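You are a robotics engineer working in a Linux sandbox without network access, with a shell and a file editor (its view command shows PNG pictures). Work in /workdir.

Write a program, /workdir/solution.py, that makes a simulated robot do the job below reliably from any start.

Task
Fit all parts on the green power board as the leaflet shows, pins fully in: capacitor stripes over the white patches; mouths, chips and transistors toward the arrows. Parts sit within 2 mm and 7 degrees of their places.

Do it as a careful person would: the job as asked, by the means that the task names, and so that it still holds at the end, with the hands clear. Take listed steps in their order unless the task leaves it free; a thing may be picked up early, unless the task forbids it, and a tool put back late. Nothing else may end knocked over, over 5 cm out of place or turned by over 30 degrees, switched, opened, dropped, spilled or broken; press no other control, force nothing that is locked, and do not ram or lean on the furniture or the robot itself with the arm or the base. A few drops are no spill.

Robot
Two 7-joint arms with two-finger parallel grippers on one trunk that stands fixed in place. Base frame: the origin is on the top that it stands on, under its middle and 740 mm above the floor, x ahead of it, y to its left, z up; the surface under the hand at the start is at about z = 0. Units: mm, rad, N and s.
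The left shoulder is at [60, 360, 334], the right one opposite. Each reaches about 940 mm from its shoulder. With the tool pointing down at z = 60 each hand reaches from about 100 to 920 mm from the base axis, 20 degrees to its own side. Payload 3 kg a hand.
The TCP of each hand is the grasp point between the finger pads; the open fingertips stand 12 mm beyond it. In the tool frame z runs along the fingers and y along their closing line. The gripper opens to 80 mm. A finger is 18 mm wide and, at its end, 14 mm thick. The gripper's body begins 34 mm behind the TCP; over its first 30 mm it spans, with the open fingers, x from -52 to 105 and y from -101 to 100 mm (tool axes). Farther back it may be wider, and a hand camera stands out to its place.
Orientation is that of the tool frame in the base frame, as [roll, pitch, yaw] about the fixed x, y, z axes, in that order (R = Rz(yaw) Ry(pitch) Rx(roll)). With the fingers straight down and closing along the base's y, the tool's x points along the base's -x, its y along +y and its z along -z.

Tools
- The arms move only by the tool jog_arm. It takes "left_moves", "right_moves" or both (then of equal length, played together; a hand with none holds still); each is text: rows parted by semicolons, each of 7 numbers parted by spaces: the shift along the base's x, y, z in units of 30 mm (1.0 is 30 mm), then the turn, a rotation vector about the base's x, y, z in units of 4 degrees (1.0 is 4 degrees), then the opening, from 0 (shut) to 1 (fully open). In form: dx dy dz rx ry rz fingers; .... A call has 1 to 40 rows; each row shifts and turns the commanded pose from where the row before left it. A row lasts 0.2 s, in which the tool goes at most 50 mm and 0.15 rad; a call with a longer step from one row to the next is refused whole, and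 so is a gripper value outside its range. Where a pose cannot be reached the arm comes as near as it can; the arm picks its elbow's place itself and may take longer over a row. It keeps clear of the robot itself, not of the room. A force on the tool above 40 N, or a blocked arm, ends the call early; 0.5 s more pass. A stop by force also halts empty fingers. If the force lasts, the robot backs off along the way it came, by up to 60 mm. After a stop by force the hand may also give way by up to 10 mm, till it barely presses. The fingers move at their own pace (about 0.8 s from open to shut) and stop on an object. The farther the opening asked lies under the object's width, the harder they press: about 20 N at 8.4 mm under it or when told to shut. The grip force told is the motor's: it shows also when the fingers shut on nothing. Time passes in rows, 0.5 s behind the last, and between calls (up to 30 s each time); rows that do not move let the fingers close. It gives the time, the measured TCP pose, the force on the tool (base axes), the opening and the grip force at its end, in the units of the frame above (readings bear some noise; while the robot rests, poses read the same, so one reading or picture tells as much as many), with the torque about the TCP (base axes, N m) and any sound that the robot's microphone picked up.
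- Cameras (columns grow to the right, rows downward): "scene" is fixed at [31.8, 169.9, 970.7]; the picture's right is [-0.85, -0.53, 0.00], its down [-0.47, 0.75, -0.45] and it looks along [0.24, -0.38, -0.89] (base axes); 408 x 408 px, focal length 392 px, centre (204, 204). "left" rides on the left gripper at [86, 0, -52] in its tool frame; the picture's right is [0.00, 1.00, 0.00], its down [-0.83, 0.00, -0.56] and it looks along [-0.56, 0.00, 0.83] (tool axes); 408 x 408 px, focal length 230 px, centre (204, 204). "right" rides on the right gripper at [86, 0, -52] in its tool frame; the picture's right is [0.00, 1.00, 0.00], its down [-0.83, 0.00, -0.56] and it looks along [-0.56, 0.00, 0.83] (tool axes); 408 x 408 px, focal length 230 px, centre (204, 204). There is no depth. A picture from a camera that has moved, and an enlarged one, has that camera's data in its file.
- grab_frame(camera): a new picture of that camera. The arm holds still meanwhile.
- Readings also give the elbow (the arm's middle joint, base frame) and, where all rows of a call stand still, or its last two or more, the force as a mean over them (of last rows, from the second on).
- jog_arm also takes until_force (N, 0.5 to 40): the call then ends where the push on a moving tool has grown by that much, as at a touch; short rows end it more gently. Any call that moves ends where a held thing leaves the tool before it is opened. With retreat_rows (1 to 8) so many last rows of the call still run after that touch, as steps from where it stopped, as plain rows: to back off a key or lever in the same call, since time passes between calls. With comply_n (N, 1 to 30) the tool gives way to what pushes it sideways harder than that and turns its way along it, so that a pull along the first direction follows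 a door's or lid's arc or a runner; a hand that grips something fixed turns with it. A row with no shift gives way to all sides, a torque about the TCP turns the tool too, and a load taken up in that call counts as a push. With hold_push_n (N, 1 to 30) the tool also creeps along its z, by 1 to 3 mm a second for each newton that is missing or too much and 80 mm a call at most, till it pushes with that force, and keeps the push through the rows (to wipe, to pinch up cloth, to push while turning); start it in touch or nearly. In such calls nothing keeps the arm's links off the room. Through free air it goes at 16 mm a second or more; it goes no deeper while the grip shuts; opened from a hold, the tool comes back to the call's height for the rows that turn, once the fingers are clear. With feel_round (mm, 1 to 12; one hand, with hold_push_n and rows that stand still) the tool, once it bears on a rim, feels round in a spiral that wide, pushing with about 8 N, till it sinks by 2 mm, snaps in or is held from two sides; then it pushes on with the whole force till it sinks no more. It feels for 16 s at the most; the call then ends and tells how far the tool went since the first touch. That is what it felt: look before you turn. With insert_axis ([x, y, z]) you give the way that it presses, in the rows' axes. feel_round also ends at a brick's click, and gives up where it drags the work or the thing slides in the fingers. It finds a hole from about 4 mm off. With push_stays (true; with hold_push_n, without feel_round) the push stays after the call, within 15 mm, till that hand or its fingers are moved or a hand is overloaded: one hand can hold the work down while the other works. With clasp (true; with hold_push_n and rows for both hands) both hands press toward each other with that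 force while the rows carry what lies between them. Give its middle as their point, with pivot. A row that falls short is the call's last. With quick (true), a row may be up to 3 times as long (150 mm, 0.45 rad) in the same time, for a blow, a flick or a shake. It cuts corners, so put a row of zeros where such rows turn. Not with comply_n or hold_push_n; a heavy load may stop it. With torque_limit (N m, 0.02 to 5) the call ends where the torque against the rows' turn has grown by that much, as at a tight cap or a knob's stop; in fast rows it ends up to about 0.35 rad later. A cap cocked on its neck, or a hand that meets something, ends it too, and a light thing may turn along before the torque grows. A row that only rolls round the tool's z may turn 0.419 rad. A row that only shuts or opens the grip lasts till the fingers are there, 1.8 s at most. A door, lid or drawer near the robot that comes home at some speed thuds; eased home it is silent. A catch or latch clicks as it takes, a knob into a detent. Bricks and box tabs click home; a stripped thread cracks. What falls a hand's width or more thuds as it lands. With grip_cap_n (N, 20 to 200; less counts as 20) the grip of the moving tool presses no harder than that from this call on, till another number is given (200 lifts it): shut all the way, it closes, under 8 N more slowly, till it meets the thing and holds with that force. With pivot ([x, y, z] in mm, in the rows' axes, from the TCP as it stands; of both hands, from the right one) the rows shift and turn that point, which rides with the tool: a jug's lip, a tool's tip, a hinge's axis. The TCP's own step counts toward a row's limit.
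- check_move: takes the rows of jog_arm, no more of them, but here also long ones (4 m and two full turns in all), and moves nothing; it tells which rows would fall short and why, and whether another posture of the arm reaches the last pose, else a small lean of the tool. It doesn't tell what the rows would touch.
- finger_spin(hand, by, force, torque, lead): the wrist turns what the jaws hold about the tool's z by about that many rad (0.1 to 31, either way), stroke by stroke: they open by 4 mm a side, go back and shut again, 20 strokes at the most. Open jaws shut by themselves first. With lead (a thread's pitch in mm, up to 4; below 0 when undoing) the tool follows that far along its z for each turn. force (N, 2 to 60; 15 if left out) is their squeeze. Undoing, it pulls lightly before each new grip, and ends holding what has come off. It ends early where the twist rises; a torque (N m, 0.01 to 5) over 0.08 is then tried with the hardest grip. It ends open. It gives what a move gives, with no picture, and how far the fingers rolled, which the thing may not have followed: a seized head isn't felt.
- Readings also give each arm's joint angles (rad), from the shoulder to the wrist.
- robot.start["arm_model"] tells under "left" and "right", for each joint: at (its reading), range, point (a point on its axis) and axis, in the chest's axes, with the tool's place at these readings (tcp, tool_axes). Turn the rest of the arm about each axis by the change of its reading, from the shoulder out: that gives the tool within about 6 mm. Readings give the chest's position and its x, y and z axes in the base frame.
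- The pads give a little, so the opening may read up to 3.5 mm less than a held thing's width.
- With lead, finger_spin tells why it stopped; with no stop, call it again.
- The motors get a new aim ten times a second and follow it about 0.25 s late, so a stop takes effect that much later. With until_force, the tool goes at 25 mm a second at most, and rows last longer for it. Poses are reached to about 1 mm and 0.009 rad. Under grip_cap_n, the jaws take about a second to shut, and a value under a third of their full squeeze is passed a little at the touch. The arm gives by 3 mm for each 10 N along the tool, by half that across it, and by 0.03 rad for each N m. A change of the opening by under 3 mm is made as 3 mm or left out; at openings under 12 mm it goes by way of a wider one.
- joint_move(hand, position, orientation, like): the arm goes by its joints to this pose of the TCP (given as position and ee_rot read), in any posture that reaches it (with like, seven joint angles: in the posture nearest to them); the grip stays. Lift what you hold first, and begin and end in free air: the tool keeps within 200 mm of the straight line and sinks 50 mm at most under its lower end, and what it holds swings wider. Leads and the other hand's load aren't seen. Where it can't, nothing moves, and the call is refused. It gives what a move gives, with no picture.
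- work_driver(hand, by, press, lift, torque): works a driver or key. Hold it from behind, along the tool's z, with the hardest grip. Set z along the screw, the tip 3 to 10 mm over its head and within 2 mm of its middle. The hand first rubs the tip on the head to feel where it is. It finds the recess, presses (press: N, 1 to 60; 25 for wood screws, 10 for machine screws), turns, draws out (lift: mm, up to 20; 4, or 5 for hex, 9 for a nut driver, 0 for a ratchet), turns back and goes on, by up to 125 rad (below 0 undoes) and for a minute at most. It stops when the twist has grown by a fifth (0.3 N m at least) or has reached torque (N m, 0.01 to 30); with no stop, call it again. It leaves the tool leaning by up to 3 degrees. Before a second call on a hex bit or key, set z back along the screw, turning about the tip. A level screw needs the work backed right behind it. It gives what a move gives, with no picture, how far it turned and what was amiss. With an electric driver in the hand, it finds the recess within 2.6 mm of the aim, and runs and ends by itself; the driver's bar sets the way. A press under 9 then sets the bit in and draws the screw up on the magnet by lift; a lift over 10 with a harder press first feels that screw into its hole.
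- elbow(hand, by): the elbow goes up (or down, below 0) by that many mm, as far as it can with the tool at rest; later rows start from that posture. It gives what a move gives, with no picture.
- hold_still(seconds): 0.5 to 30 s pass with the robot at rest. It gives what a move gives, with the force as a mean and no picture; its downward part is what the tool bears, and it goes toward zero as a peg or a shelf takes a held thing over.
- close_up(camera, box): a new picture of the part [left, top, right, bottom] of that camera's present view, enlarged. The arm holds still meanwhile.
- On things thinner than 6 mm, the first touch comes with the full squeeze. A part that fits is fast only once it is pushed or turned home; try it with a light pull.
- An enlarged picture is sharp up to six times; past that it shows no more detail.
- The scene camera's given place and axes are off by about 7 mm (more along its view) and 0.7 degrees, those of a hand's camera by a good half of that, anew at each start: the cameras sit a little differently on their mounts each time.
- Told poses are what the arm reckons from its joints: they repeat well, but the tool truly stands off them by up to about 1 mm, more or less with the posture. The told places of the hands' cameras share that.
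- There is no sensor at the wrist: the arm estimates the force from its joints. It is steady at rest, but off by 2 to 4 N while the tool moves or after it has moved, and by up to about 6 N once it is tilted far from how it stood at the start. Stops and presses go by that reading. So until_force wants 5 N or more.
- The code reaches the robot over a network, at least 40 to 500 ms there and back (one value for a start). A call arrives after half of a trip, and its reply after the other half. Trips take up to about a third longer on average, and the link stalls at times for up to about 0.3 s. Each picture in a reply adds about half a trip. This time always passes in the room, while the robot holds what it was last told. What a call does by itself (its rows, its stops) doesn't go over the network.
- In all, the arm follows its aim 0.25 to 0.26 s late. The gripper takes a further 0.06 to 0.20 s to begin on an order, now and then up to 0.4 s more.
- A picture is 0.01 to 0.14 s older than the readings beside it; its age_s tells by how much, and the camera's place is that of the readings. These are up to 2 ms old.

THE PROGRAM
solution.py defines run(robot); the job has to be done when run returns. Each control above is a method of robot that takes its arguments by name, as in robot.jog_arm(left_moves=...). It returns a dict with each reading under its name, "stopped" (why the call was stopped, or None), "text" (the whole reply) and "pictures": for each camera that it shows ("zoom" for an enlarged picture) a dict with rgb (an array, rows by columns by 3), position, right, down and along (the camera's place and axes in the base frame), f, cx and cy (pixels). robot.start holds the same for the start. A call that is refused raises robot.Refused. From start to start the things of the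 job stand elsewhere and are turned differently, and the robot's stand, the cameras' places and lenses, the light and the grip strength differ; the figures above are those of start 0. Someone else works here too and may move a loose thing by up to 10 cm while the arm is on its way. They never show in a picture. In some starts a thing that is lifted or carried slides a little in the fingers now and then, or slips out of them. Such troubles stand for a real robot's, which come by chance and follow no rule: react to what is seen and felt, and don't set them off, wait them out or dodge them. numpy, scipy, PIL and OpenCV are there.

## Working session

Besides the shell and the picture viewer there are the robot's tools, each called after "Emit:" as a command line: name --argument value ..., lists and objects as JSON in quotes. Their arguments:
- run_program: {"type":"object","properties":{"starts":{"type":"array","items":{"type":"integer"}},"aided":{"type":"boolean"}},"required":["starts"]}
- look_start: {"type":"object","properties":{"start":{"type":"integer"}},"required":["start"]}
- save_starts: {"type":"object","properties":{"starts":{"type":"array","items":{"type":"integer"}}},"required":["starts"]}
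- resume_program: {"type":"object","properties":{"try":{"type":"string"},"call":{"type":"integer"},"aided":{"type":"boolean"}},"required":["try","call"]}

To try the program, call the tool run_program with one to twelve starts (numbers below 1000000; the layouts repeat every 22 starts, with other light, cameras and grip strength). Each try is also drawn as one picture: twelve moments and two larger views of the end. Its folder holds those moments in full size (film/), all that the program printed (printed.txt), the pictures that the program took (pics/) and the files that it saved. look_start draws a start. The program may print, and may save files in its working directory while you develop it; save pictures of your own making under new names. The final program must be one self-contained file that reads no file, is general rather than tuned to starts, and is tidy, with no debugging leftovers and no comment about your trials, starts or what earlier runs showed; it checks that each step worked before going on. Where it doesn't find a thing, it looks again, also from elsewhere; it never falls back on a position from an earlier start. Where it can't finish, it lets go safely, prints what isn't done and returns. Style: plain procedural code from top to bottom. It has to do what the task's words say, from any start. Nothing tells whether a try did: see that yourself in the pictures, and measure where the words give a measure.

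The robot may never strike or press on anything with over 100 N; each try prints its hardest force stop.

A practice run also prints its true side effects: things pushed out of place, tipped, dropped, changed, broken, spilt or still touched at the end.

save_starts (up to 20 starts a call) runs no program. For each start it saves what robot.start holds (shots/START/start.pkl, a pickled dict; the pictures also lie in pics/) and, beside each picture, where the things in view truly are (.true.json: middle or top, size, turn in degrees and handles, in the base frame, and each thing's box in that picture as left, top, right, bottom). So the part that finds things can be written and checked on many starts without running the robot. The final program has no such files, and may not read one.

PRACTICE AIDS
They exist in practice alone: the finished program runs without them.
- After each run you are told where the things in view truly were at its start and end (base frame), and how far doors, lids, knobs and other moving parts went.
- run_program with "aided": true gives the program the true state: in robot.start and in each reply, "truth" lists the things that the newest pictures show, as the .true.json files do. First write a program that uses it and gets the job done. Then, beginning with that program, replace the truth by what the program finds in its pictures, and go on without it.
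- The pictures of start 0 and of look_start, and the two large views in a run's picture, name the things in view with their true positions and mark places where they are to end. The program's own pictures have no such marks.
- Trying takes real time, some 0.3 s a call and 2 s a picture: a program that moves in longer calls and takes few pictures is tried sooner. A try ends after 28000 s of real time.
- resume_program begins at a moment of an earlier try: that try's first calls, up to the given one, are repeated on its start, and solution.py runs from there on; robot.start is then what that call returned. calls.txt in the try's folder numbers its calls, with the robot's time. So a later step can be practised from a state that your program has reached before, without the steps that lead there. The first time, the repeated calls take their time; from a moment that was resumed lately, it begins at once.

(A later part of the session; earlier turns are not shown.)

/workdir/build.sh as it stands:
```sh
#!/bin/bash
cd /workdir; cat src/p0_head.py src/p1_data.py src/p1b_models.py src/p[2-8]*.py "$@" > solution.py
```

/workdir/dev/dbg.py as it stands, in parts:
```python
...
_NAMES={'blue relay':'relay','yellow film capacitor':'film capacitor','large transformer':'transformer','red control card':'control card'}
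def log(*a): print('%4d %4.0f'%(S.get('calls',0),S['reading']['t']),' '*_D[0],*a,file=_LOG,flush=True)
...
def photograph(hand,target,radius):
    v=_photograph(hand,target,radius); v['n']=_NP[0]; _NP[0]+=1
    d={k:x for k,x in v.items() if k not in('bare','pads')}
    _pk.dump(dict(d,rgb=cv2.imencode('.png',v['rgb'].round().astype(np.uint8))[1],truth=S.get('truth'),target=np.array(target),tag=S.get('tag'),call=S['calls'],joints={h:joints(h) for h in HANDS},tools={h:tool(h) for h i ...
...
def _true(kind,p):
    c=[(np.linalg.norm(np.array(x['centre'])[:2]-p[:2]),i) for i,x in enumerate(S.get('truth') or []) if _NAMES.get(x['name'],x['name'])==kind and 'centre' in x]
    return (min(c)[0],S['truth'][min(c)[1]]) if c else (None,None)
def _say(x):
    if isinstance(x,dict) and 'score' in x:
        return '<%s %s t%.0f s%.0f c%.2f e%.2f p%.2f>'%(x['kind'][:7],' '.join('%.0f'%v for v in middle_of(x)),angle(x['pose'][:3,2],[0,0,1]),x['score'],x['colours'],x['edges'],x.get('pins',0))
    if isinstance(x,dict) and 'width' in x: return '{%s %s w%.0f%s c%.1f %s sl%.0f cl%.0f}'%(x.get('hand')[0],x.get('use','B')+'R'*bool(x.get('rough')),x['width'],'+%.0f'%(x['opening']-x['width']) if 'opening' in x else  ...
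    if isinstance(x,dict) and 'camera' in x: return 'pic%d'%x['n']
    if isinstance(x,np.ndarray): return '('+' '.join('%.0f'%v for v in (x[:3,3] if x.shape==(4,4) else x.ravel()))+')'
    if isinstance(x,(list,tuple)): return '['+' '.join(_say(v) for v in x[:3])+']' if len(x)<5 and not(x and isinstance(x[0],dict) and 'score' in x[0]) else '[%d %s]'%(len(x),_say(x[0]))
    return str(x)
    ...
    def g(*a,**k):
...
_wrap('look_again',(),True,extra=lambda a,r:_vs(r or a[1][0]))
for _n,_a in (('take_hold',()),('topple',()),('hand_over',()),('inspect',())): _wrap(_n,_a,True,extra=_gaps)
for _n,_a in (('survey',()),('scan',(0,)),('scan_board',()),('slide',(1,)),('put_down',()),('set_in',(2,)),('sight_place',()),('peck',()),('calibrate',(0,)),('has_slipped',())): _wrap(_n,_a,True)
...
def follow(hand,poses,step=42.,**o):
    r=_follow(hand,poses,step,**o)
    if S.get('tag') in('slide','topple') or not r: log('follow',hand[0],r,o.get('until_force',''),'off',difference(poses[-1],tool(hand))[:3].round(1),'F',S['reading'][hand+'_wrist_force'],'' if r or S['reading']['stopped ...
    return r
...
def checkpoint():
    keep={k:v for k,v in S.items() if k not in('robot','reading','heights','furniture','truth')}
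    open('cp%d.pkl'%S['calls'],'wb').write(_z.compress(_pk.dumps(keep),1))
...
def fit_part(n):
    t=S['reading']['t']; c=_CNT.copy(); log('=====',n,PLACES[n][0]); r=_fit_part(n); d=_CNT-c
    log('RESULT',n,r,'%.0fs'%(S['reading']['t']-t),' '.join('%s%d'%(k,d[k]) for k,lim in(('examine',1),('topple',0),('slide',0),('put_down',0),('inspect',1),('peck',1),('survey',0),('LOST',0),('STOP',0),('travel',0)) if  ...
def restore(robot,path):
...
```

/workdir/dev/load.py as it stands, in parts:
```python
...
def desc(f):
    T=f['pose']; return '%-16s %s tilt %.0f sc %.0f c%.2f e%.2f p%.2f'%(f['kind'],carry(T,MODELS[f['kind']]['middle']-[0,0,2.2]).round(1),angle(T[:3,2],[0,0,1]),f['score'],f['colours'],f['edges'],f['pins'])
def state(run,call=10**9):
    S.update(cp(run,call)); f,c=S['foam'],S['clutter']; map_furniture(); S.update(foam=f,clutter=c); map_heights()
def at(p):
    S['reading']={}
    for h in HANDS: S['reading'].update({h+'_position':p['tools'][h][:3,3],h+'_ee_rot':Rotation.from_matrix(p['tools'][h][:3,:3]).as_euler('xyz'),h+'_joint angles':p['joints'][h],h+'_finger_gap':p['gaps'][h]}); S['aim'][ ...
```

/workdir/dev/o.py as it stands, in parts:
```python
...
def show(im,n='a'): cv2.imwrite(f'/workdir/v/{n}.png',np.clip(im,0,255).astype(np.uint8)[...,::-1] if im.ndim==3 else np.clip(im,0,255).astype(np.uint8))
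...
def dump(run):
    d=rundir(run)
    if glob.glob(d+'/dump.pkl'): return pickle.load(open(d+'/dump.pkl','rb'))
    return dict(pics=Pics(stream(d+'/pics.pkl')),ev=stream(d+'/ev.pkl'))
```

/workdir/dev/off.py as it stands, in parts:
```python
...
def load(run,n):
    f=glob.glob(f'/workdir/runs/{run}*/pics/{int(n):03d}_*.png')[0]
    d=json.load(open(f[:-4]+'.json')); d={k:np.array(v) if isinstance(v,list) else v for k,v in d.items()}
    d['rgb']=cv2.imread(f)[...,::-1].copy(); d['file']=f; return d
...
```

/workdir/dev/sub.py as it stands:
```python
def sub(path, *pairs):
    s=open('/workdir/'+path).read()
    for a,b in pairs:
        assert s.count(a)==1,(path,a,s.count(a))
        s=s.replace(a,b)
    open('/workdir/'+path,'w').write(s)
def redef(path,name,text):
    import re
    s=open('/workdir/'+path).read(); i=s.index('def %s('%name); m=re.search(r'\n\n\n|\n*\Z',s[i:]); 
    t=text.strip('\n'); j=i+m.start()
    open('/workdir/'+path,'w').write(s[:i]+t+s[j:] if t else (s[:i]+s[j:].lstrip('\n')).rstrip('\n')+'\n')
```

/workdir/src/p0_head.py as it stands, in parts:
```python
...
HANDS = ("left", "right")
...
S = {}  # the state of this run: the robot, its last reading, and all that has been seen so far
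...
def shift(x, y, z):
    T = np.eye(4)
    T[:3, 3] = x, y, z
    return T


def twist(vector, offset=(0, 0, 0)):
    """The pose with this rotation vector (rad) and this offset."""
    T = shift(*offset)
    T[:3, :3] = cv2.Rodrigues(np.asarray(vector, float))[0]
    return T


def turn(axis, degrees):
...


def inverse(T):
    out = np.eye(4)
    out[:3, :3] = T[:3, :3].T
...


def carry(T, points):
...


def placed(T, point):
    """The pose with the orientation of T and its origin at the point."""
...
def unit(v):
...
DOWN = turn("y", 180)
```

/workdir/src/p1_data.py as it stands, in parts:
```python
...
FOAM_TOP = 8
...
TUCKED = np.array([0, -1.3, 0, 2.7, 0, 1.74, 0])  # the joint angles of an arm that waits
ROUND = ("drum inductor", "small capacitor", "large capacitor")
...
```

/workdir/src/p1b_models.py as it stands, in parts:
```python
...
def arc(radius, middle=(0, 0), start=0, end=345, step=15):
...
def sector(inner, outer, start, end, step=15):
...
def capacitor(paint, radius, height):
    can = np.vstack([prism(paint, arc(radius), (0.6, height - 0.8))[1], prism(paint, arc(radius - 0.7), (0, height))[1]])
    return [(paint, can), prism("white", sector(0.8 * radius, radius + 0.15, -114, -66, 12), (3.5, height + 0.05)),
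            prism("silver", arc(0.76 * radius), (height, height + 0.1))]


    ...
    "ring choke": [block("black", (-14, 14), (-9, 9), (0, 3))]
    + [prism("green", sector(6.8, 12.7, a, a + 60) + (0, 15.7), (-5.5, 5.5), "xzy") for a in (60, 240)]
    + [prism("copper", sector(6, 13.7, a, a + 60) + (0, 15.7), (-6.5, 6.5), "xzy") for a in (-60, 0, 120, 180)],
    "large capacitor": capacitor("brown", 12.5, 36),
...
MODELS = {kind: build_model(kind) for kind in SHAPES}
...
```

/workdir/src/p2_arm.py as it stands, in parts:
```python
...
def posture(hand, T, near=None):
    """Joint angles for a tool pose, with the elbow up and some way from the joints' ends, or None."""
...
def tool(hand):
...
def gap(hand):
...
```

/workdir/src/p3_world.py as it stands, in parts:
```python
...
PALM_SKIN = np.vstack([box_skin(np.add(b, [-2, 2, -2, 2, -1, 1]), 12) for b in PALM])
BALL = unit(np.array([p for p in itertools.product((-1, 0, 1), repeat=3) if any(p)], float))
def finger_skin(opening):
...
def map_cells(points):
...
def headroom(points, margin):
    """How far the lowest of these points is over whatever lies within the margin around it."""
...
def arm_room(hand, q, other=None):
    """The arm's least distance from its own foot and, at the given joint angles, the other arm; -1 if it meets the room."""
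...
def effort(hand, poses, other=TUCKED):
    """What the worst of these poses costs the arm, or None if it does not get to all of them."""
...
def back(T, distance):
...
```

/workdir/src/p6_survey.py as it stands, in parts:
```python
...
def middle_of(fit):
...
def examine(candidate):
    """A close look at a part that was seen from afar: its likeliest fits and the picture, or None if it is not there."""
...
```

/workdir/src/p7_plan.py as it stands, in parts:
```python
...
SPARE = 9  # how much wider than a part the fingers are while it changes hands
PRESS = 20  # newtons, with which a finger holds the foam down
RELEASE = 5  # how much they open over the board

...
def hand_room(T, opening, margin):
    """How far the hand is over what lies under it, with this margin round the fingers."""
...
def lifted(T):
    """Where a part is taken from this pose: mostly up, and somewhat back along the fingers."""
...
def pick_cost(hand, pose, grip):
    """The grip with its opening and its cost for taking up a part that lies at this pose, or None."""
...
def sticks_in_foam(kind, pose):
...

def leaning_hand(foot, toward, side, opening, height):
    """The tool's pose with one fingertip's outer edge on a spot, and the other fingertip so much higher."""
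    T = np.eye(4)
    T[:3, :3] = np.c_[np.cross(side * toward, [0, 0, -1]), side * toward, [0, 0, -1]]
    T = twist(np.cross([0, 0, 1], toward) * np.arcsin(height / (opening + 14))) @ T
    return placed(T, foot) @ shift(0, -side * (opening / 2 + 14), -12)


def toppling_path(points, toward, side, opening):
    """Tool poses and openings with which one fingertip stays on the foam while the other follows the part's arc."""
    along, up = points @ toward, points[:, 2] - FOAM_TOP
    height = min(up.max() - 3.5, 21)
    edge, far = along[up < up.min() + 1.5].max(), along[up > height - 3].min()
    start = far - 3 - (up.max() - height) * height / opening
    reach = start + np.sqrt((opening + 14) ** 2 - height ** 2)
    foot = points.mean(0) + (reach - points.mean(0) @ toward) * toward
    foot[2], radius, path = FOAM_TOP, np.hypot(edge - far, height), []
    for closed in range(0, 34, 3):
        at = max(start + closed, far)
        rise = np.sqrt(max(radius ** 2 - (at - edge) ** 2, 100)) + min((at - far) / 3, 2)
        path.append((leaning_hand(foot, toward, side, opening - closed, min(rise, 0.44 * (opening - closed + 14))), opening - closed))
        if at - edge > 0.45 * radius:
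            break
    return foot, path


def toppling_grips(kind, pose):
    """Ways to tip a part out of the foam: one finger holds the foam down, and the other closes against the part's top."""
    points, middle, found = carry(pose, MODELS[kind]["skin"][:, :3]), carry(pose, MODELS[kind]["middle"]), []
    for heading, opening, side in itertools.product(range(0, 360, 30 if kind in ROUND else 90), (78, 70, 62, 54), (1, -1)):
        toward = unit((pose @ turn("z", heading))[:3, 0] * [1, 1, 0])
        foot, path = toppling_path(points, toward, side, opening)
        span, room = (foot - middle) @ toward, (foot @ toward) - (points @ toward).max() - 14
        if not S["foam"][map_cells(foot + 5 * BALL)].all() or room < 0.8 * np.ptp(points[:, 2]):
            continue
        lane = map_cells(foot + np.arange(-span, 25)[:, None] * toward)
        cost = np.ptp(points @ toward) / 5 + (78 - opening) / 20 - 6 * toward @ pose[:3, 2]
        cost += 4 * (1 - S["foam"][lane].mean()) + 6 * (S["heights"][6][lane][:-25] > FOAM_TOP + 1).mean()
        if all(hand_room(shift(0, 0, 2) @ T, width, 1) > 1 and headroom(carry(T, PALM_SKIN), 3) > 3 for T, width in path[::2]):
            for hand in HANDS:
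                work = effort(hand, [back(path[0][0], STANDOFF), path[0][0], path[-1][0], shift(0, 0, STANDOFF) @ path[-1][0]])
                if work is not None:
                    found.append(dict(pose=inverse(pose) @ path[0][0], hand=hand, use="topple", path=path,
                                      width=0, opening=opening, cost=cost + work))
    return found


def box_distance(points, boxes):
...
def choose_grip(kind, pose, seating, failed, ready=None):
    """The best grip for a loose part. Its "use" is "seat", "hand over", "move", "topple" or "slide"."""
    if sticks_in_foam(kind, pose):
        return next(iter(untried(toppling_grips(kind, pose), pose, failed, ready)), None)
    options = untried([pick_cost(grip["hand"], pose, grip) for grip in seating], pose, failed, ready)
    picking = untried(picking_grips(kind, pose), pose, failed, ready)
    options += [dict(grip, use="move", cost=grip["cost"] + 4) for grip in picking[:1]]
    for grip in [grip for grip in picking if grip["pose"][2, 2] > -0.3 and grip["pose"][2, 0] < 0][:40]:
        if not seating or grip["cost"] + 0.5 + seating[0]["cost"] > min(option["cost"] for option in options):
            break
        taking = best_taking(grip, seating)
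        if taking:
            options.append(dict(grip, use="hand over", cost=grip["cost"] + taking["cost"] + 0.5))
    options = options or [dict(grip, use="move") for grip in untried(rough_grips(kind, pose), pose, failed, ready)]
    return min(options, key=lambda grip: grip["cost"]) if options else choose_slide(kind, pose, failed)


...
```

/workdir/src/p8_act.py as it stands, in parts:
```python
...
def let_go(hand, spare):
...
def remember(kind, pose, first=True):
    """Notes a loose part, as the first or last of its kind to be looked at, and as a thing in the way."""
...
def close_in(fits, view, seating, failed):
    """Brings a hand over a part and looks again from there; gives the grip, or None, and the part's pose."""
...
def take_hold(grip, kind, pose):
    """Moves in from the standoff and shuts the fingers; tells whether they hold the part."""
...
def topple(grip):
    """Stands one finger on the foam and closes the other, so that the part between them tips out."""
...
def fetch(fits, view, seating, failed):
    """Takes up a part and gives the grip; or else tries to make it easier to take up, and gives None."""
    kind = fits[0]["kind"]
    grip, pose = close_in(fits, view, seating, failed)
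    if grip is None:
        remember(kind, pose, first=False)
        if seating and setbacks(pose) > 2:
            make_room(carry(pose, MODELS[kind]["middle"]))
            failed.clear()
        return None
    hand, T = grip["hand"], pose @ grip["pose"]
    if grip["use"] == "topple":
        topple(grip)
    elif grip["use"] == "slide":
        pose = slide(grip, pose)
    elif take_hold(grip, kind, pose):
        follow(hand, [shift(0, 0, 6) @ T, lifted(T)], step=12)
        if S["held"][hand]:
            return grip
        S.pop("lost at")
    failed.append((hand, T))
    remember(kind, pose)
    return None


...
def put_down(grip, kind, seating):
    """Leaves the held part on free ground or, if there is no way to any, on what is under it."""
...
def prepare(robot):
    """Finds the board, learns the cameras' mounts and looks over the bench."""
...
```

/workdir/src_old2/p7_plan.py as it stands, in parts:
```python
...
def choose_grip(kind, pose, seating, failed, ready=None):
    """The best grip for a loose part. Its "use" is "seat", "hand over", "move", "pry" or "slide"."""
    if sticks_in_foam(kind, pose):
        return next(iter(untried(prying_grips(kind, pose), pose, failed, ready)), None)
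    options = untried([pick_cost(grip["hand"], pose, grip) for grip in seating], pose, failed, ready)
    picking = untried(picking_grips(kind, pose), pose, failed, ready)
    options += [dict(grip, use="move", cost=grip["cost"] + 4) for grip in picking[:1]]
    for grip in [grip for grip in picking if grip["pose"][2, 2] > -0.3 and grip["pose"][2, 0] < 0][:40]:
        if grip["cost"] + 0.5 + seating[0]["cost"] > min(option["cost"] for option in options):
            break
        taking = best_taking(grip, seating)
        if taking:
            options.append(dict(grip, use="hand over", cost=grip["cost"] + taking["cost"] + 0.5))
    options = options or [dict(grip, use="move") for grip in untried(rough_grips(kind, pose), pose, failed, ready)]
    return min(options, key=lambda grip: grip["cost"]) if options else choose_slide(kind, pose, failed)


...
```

View /workdir/v/a.png

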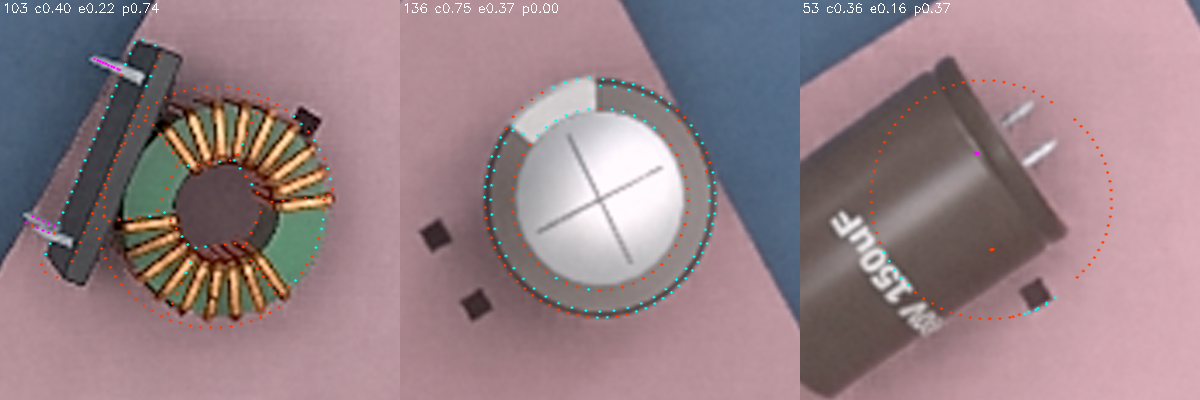

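```bash
cd /workdir; cat > /tmp/e.py <<'E'
exec(open('/workdir/dev/sub.py').read())
sub('src/p1b_models.py',('arc(0.76 * radius)','arc(0.735 * radius)'),('sector(0.8 * radius,','sector(0.78 * radius,'),
('sector(6.8, 12.7, a, a + 60) + (0, 15.7)','sector(6.8, 12.4, a, a + 60) + (0, 16)'),
('sector(6, 13.7, a, a + 60) + (0, 15.7), (-6.5, 6.5)','sector(6.2, 12.9, a, a + 60) + (0, 16), (-6.5, 6.5)'))
redef('src/p7_plan.py','leaning_hand','')
redef('src/p7_plan.py','toppling_path','')
redef('src/p7_plan.py','toppling_grips','''
def tilted(T, fulcrum, degrees):
    """The tool's pose tilted sideways over a spot under one of its fingers."""
    side = unit((fulcrum - T[:3, 3]) @ T[:3, 1] * T[:3, 1])
    return twist(np.cross([0, 0, 1], side) * np.radians(degrees), fulcrum) @ shift(*-fulcrum) @ T


def prying_grips(kind, pose):
    """Grips with one fingertip on the foam, over which the hand can tilt and so draw the pins out."""
    points, found = carry(pose, MODELS[kind]["skin"][:, :3]), []
    ahead = np.degrees(np.arctan2(pose[1, 0], pose[0, 0]))
    for heading, slant, side in itertools.product(range(0, 360, 15 if kind in ROUND else 90), (0, -15, 15), (1, -1)):
        T = placed(turn("z", ahead + heading) @ turn("y", slant) @ DOWN, carry(pose, [0, 0, 10])) @ shift(0, 0, 2)
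        T = back(T, (FOAM_TOP + 1.5 - carry(T, finger_skin(0))[:, 2].min()) / -T[2, 2])
        across = carry(inverse(T), points)[:, 1]
        T, width = T @ shift(0, (across.min() + across.max()) / 2, 0), np.ptp(across)
        fulcrum = carry(T, [9 * np.sign(slant) * np.sign(-T[2, 0] * slant), side * (width / 2 + 11), 12])
        if not S["foam"][map_cells(fulcrum + 3 * BALL)].all():
            continue
        degrees = 0
        while degrees < 30 and headroom(carry(tilted(T, fulcrum, degrees + 3), PALM_SKIN), 3) > 5:
            degrees += 3
        for hand in HANDS if degrees > 12 else ():
            grip = pick_cost(hand, pose, dict(pose=inverse(pose) @ T, width=width, cost=width / 20 + (30 - degrees) / 8))
            work = effort(hand, [T, tilted(T, fulcrum, degrees)]) if grip else None
            if work is not None:
                found.append(dict(grip, use="pry", rough=True, fulcrum=fulcrum, degrees=degrees, cost=grip["cost"] + work))
    return found
''')
sub('src/p7_plan.py',('toppling_grips(kind, pose), pose','prying_grips(kind, pose), pose'),('PRESS = 20  # newtons, with which a finger holds the foam down\n',''),('"topple" or','"pry" or'),
('[9 * np.sign(slant) * np.sign(-T[2, 0] * slant), side','[-9 * np.sign(round(T[2, 0], 1)), side'))
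redef('src/p8_act.py','lean_on','')
redef('src/p8_act.py','topple','''
def pry(grip):
    """Draws a held part out of the foam by tilting the hand over a fingertip that stands on it."""
    hand = grip["hand"]
    T = S["aim"][hand]
    for degrees in range(0, grip["degrees"] + 1, 3):
        if not follow(hand, [shift(0, 0, -4.5) @ tilted(T, grip["fulcrum"], degrees)], step=1.5):
            break
    follow(hand, [shift(0, 0, 16) @ S["aim"][hand]], step=4)
''')
sub('src/p8_act.py',('''    if grip["use"] == "topple":
        topple(grip)
    elif grip["use"] == "slide":''','''    if grip["use"] == "slide":'''))
sub('dev/dbg.py',("('topple',())","('pry',())"),("in('slide','topple')","in('slide',)"),("('topple',0)","('pry',0)"))
E
python3 /tmp/e.py; python3 - <<'E'
s=open('/workdir/dev/e4.py').read().split('\n')[0]
open('/workdir/dev/e5.py','w').write(s+'''
def _st(h):
    R=S['reading']; photograph(h,carry(tool(h),[0,0,10]),90); d,x=_true(S['K']['kind'],middle_of(S['K'])); _,p=_true('pink parts carrier',middle_of(S['K']))
    return 'g%.1f F%s M%.2f '%(gap(h),np.round(R[h+'_wrist_force']).astype(int),np.linalg.norm(R[h+'_moment'][:2]))+('t%d z%d'%(x['tilt'],x['centre'][2]) if x else '?')+(' P%d'%p['foot_top_z'][1] if p else '')
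_f2=follow
def follow(hand,poses,step=42.,**o):
    r=_f2(hand,poses,step,**o)
    if S.get('tag')=='pry':
        S['k']=S.get('k',0)+1
        if S['k']%2 or step==4 or not r: log('L',_st(hand))
    return r
def run(robot):
    T0=[x for x in robot.start['truth'] if 'centre' in x]
    prepare(robot)
    try:
        for kind,x,y in K:
            if not any(_NAMES.get(t['name'],t['name'])==kind and np.hypot(t['centre'][0]-x,t['centre'][1]-y)<2 for t in T0): continue
            c=dict(kind=kind,pose=shift(x,y,8),score=1,colours=0,edges=0); failed=[]; log('=====',_say(c)); S['K']=c
            for k in range(3):
                found=examine(c)
                if not found or not sticks_in_foam(kind,found[0][0]['pose']):
                    if found: remember(kind,found[0][0]['pose'],False)
                    log('RESULT',kind,'tries',k,'free' if found else 'unseen'); break
                checkpoint(); S['K']=c=dict(found[0][0])
                grip,pose=close_in(*found,[],failed)
                if grip is None: continue
                h=grip['hand']; failed.append((h,pose@grip['pose'])); log('PLAN',grip['degrees'])
                if take_hold(grip,kind,pose):
                    S['k']=0; pry(grip); _,p=_true('pink parts carrier',middle_of(c))
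                    if S['held'][h] and p and p['foot_top_z'][1]<10:
                        follow(h,[shift(0,0,40)@S['aim'][h]],step=12); put_down(grip,kind,[]); log('RESULT',kind,'tries',k,'held'); break
                    follow(h,[shift(0,0,-12)@S['aim'][h]],step=4,until_force=8); let_go(h,5); follow(h,[back(S['aim'][h],45)],step=15)
            else: log('RESULT',kind,'STUCK')
    except Exception: log(_tb.format_exc()); print(_tb.format_exc()[-500:])
    checkpoint()
''')
E
./build.sh dev/dbg.py dev/e5.py; cat > /tmp/t.py <<'E'
exec(open('/workdir/dev/load.py').read())
for s in (4,5,10,13,14,16,18,20):
    run='022_start%d'%s; D=dump(run); done=[]
    for e in D['ev']:
        if e[0]=='examine' and e[2]:
            f=e[2][0][0]
            if any(np.linalg.norm(middle_of(f)-x)<20 for x in done) or not sticks_in_foam(f['kind'],f['pose']) if 'foam' in S and state(run,e[4]) is None else False: continue
            state(run,e[4]); at(D['pics'][e[6]]); done.append(middle_of(f)); t=time.time()
            G=sorted(prying_grips(f['kind'],f['pose']),key=lambda g:g['cost'])
            print(s,f['kind'],len(G),['%s w%.0f d%d c%.1f'%(g['hand'][0],g['width'],g['degrees'],g['cost']) for g in G[:4]],'%.0fs'%(time.time()-t))
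E
python3 /tmp/t.py
```

```text
4 fuse holder 0 [] 0s
4 relay 6 ['r w29 d27 c1.8', 'r w29 d27 c1.8', 'l w29 d27 c2.4', 'l w29 d27 c2.4'] 0s
5 green terminal 9 ['l w14 d24 c1.4', 'l w14 d21 c2.0', 'l w14 d18 c2.6', 'l w24 d18 c2.7'] 0s
5 ring choke 4 ['l w18 d24 c1.7', 'l w18 d24 c1.7', 'l w18 d21 c3.5', 'l w18 d21 c3.5'] 0s
10 relay 14 ['l w13 d24 c1.5', 'l w13 d24 c1.5', 'r w13 d24 c1.7', 'r w13 d24 c1.7'] 0s
10 orange terminal 7 ['r w16 d27 c1.5', 'r w16 d27 c1.8', 'r w16 d21 c2.1', 'r w16 d24 c2.3'] 0s
13 green terminal 13 ['r w14 d24 c1.4', 'r w14 d27 c1.7', 'r w24 d24 c2.0', 'r w24 d24 c2.0'] 0s
13 transformer 1 ['l w37 d24 c2.8'] 0s
14 drum inductor 4 ['r w18 d21 c3.7', 'r w18 d21 c3.8', 'r w18 d21 c9.3', 'r w18 d21 c9.3'] 0s
14 transformer 1 ['r w36 d18 c4.0'] 0s
16 fuse holder 11 ['l w32 d27 c2.0', 'l w32 d27 c2.0', 'l w32 d24 c2.5', 'l w32 d24 c2.5'] 0s
18 ring choke 7 ['r w28 d27 c1.8', 'r w18 d21 c2.2', 'r w18 d21 c2.2', 'r w28 d24 c2.3'] 0s
20 large capacitor 39 ['r w25 d27 c1.8', 'r w25 d24 c2.2', 'r w25 d24 c2.2', 'r w25 d24 c2.2'] 1s
```

```bash
cd /workdir; cat > /tmp/t.py <<'E'
exec(open('/workdir/dev/load.py').read())
run='022_start4'; D=dump(run); e=[e for e in D['ev'] if e[0]=='examine'][0]; f=e[2][0][0]; state(run,e[4]); at(D['pics'][e[6]]); print(desc(f))
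kind,pose=f['kind'],f['pose']
points = carry(pose, MODELS[kind]["skin"][:, :3])
ahead = np.degrees(np.arctan2(pose[1, 0], pose[0, 0]))
for heading, slant, side in itertools.product(range(0, 360, 90), (0,), (1, -1)):
        T = placed(turn("z", ahead + heading) @ turn("y", slant) @ DOWN, carry(pose, [0, 0, 10])) @ shift(0, 0, 2)
        T = back(T, (FOAM_TOP + 1.5 - carry(T, finger_skin(0))[:, 2].min()) / -T[2, 2])
        across = carry(inverse(T), points)[:, 1]
        T, width = T @ shift(0, (across.min() + across.max()) / 2, 0), np.ptp(across)
        fulcrum = carry(T, [0, side * (width / 2 + 11), 12])
        print(heading,side,'%.0f'%width,S["foam"][map_cells(fulcrum + 3 * BALL)].all(),[round(headroom(carry(tilted(T, fulcrum, d), PALM_SKIN), 3)) for d in (0,6,12,18,24)],hand_room(T,width+4,1),effort('right',[T]))
i,j=map_cells(middle_of(f)); H=S['heights'][0][i-150:i+150,j-150:j+150]; show(cv2.resize(np.clip(H*5,0,255),None,fx=2,fy=2,interpolation=0))
E
python3 /tmp/t.py
```

```text
fuse holder      [ 264.9 -494.6   14.3] tilt 0 sc 172 c0.93 e0.77 p0.00
0 1 12 True [39, 37, 27, 17, 7] 1.4999999999999982 2.1663523759395438
0 -1 12 True [39, 44, 35, 25, 15] 1.4999999999999982 2.1663523759395438
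90 1 32 True [31, 38, 30, 21, 11] 1.4999999999999982 2.1808057063807307
90 -1 32 True [31, 28, 24, 20, 19] 1.4999999999999982 2.1808057063807307
180 1 12 True [44, 44, 35, 25, 15] 1.4999999999999982 2.1800272681546278
180 -1 12 True [44, 37, 27, 17, 7] 1.4999999999999982 2.1800272681546278
270 1 32 True [31, 28, 24, 20, 19] 1.4999999999999982 2.170375375691026
270 -1 32 True [31, 38, 30, 21, 11] 1.4999999999999982 2.170375375691026
```

View /workdir/v/a.png

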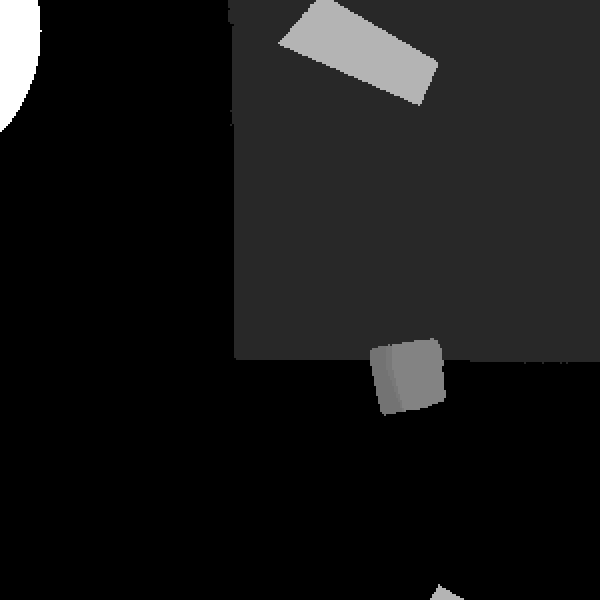

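```bash
cd /workdir; cat > /tmp/e.py <<'E'
exec(open('/workdir/dev/sub.py').read())
s=open('/workdir/src/p7_plan.py').read(); i=s.index('        degrees = 0\n'); j=s.index('    return found',i)
s=s[:i]+'''        for hand in HANDS:
            grip = pick_cost(hand, pose, dict(pose=inverse(pose) @ T, width=width, cost=width / 20))
            for degrees in range(30, 14, -3) if grip else ():
                end = tilted(T, fulcrum, degrees)
                if headroom(carry(end, PALM_SKIN), 3) > 5 and effort(hand, [T, end]) is not None:
                    found.append(dict(grip, use="pry", rough=True, fulcrum=fulcrum, degrees=degrees, cost=grip["cost"] - degrees / 8))
                    break
'''+s[j:]
open('/workdir/src/p7_plan.py','w').write(s)
E
python3 /tmp/e.py; cat > /tmp/t.py <<'E'
exec(open('/workdir/dev/load.py').read())
run='022_start4'; D=dump(run); e=[e for e in D['ev'] if e[0]=='examine'][0]; f=e[2][0][0]; state(run,e[4]); at(D['pics'][e[6]])
G=sorted(prying_grips(f['kind'],f['pose']),key=lambda g:g['cost'])
print(f['kind'],len(G),['%s w%.0f d%d c%.1f'%(g['hand'][0],g['width'],g['degrees'],g['cost']) for g in G[:4]])
E
python3 /tmp/t.py; ./build.sh dev/dbg.py dev/e5.py
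```

```text
fuse holder 0 []
```

```bash
cd /workdir; cat > /tmp/t.py <<'E'
exec(open('/workdir/dev/load.py').read())
run='022_start4'; D=dump(run); e=[e for e in D['ev'] if e[0]=='examine'][0]; f=e[2][0][0]; state(run,e[4]); at(D['pics'][e[6]]); print(desc(f))
kind,pose=f['kind'],f['pose']
points = carry(pose, MODELS[kind]["skin"][:, :3])
ahead = np.degrees(np.arctan2(pose[1, 0], pose[0, 0]))
for heading, slant, side in itertools.product(range(0, 360, 90), (0,-15,15,30), (1,)):
        T = placed(turn("z", ahead + heading) @ turn("y", slant) @ DOWN, carry(pose, [0, 0, 10])) @ shift(0, 0, 2)
        T = back(T, (FOAM_TOP + 1.5 - carry(T, finger_skin(0))[:, 2].min()) / -T[2, 2])
        q=posture('right',T)
        print(heading,slant,q is not None and (q.round(2),round(arm_room('right',q,TUCKED))),[effort('right',[P]) for P in (back(T,45),lifted(T))])
print(S['arms']['right']['range'].T)
E
python3 /tmp/t.py
```

```text
fuse holder      [ 264.9 -494.6   14.3] tilt 0 sc 172 c0.93 e0.77 p0.00
0 0 (array([-0.06,  0.38, -0.78,  2.98, -1.18, -0.28,  1.54]), 41) [None, None]
0 -15 (array([-0.6 ,  0.23, -0.08,  2.83, -2.52,  0.19, -3.26]), 56) [np.float64(5.247901693275678), None]
0 15 (array([-0.73,  0.18,  0.19,  2.97,  0.54,  0.24,  0.09]), 80) [None, np.float64(3.8172316371303077)]
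0 30 (array([-0.72,  0.23,  0.05,  2.83,  0.42,  0.6 ,  0.09]), 102) [np.float64(0.25148108837410876), np.float64(0.3797211297865821)]
90 0 (array([-0.06,  0.38, -0.78,  2.98, -1.18, -0.28, -0.03]), 40) [None, None]
90 -15 (array([-0.94,  0.26,  0.42,  2.83,  2.24,  0.13, -3.17]), 50) [np.float64(4.469909407921112), np.float64(4.5640751110002675)]
90 15 (array([-0.26,  0.19, -0.37,  2.97, -0.87,  0.2 , -0.16]), 61) [None, np.float64(4.979364936155345)]
90 30 (array([-0.57,  0.22,  0.1 ,  2.85, -0.81,  0.59, -0.07]), 92) [np.float64(0.49186773927941974), np.float64(0.6055765223401977)]
180 0 (array([-0.06,  0.38, -0.78,  2.98, -1.18, -0.28, -1.6 ]), 40) [None, None]
180 -15 (array([-0.73,  0.18,  0.19,  2.97,  0.54,  0.24, -3.05]), 80) [None, np.float64(3.834403758974369)]
180 15 (array([-0.6 ,  0.23, -0.08,  2.83, -2.52,  0.19, -0.12]), 65) [np.float64(4.449526599667429), np.float64(4.104569954873005)]
180 30 (array([-0.22,  0.18, -0.25,  2.95, -2.48,  0.49,  0.06]), 47) [None, None]
270 0 (array([-0.06,  0.38, -0.78,  2.98, -1.18, -0.28, -3.17]), 40) [None, None]
270 -15 (array([-0.26,  0.19, -0.37,  2.97, -0.87,  0.2 , -3.3 ]), 61) [None, np.float64(4.975629671191044)]
270 15 (array([-0.94,  0.26,  0.43,  2.83,  2.24,  0.13, -0.03]), 52) [np.float64(4.47789972662418), np.float64(4.580552271284318)]
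270 30 (array([-0.68,  0.18, -0.  ,  2.94,  2.04,  0.52,  0.03]), 40) [np.float64(4.538681932045288), np.float64(4.442385274246767)]
[[-2.86 -1.73 -2.86  0.1  -2.86 -0.58 -3.65]
 [ 2.86  1.73  2.86  3.04  2.86  3.12  2.08]]
```

```bash
cd /workdir; python3 - <<'E'
exec(open('/workdir/dev/sub.py').read())
sub('src/p7_plan.py',('(0, -15, 15), (1, -1)','(0, -15, 15, 28), (1, -1)'))
E
cat > /tmp/t.py <<'E'
exec(open('/workdir/dev/load.py').read())
run='022_start4'; D=dump(run); e=[e for e in D['ev'] if e[0]=='examine'][0]; f=e[2][0][0]; state(run,e[4]); at(D['pics'][e[6]])
G=sorted(prying_grips(f['kind'],f['pose']),key=lambda g:g['cost'])
print(f['kind'],len(G),['%s w%.0f d%d c%.1f'%(g['hand'][0],g['width'],g['degrees'],g['cost']) for g in G[:4]])
E
python3 /tmp/t.py; ./build.sh dev/dbg.py dev/e5.py
```

```text
fuse holder 4 ['r w12 d24 c-1.3', 'r w12 d18 c-0.5', 'r w32 d18 c0.7', 'r w32 d15 c1.1']
```

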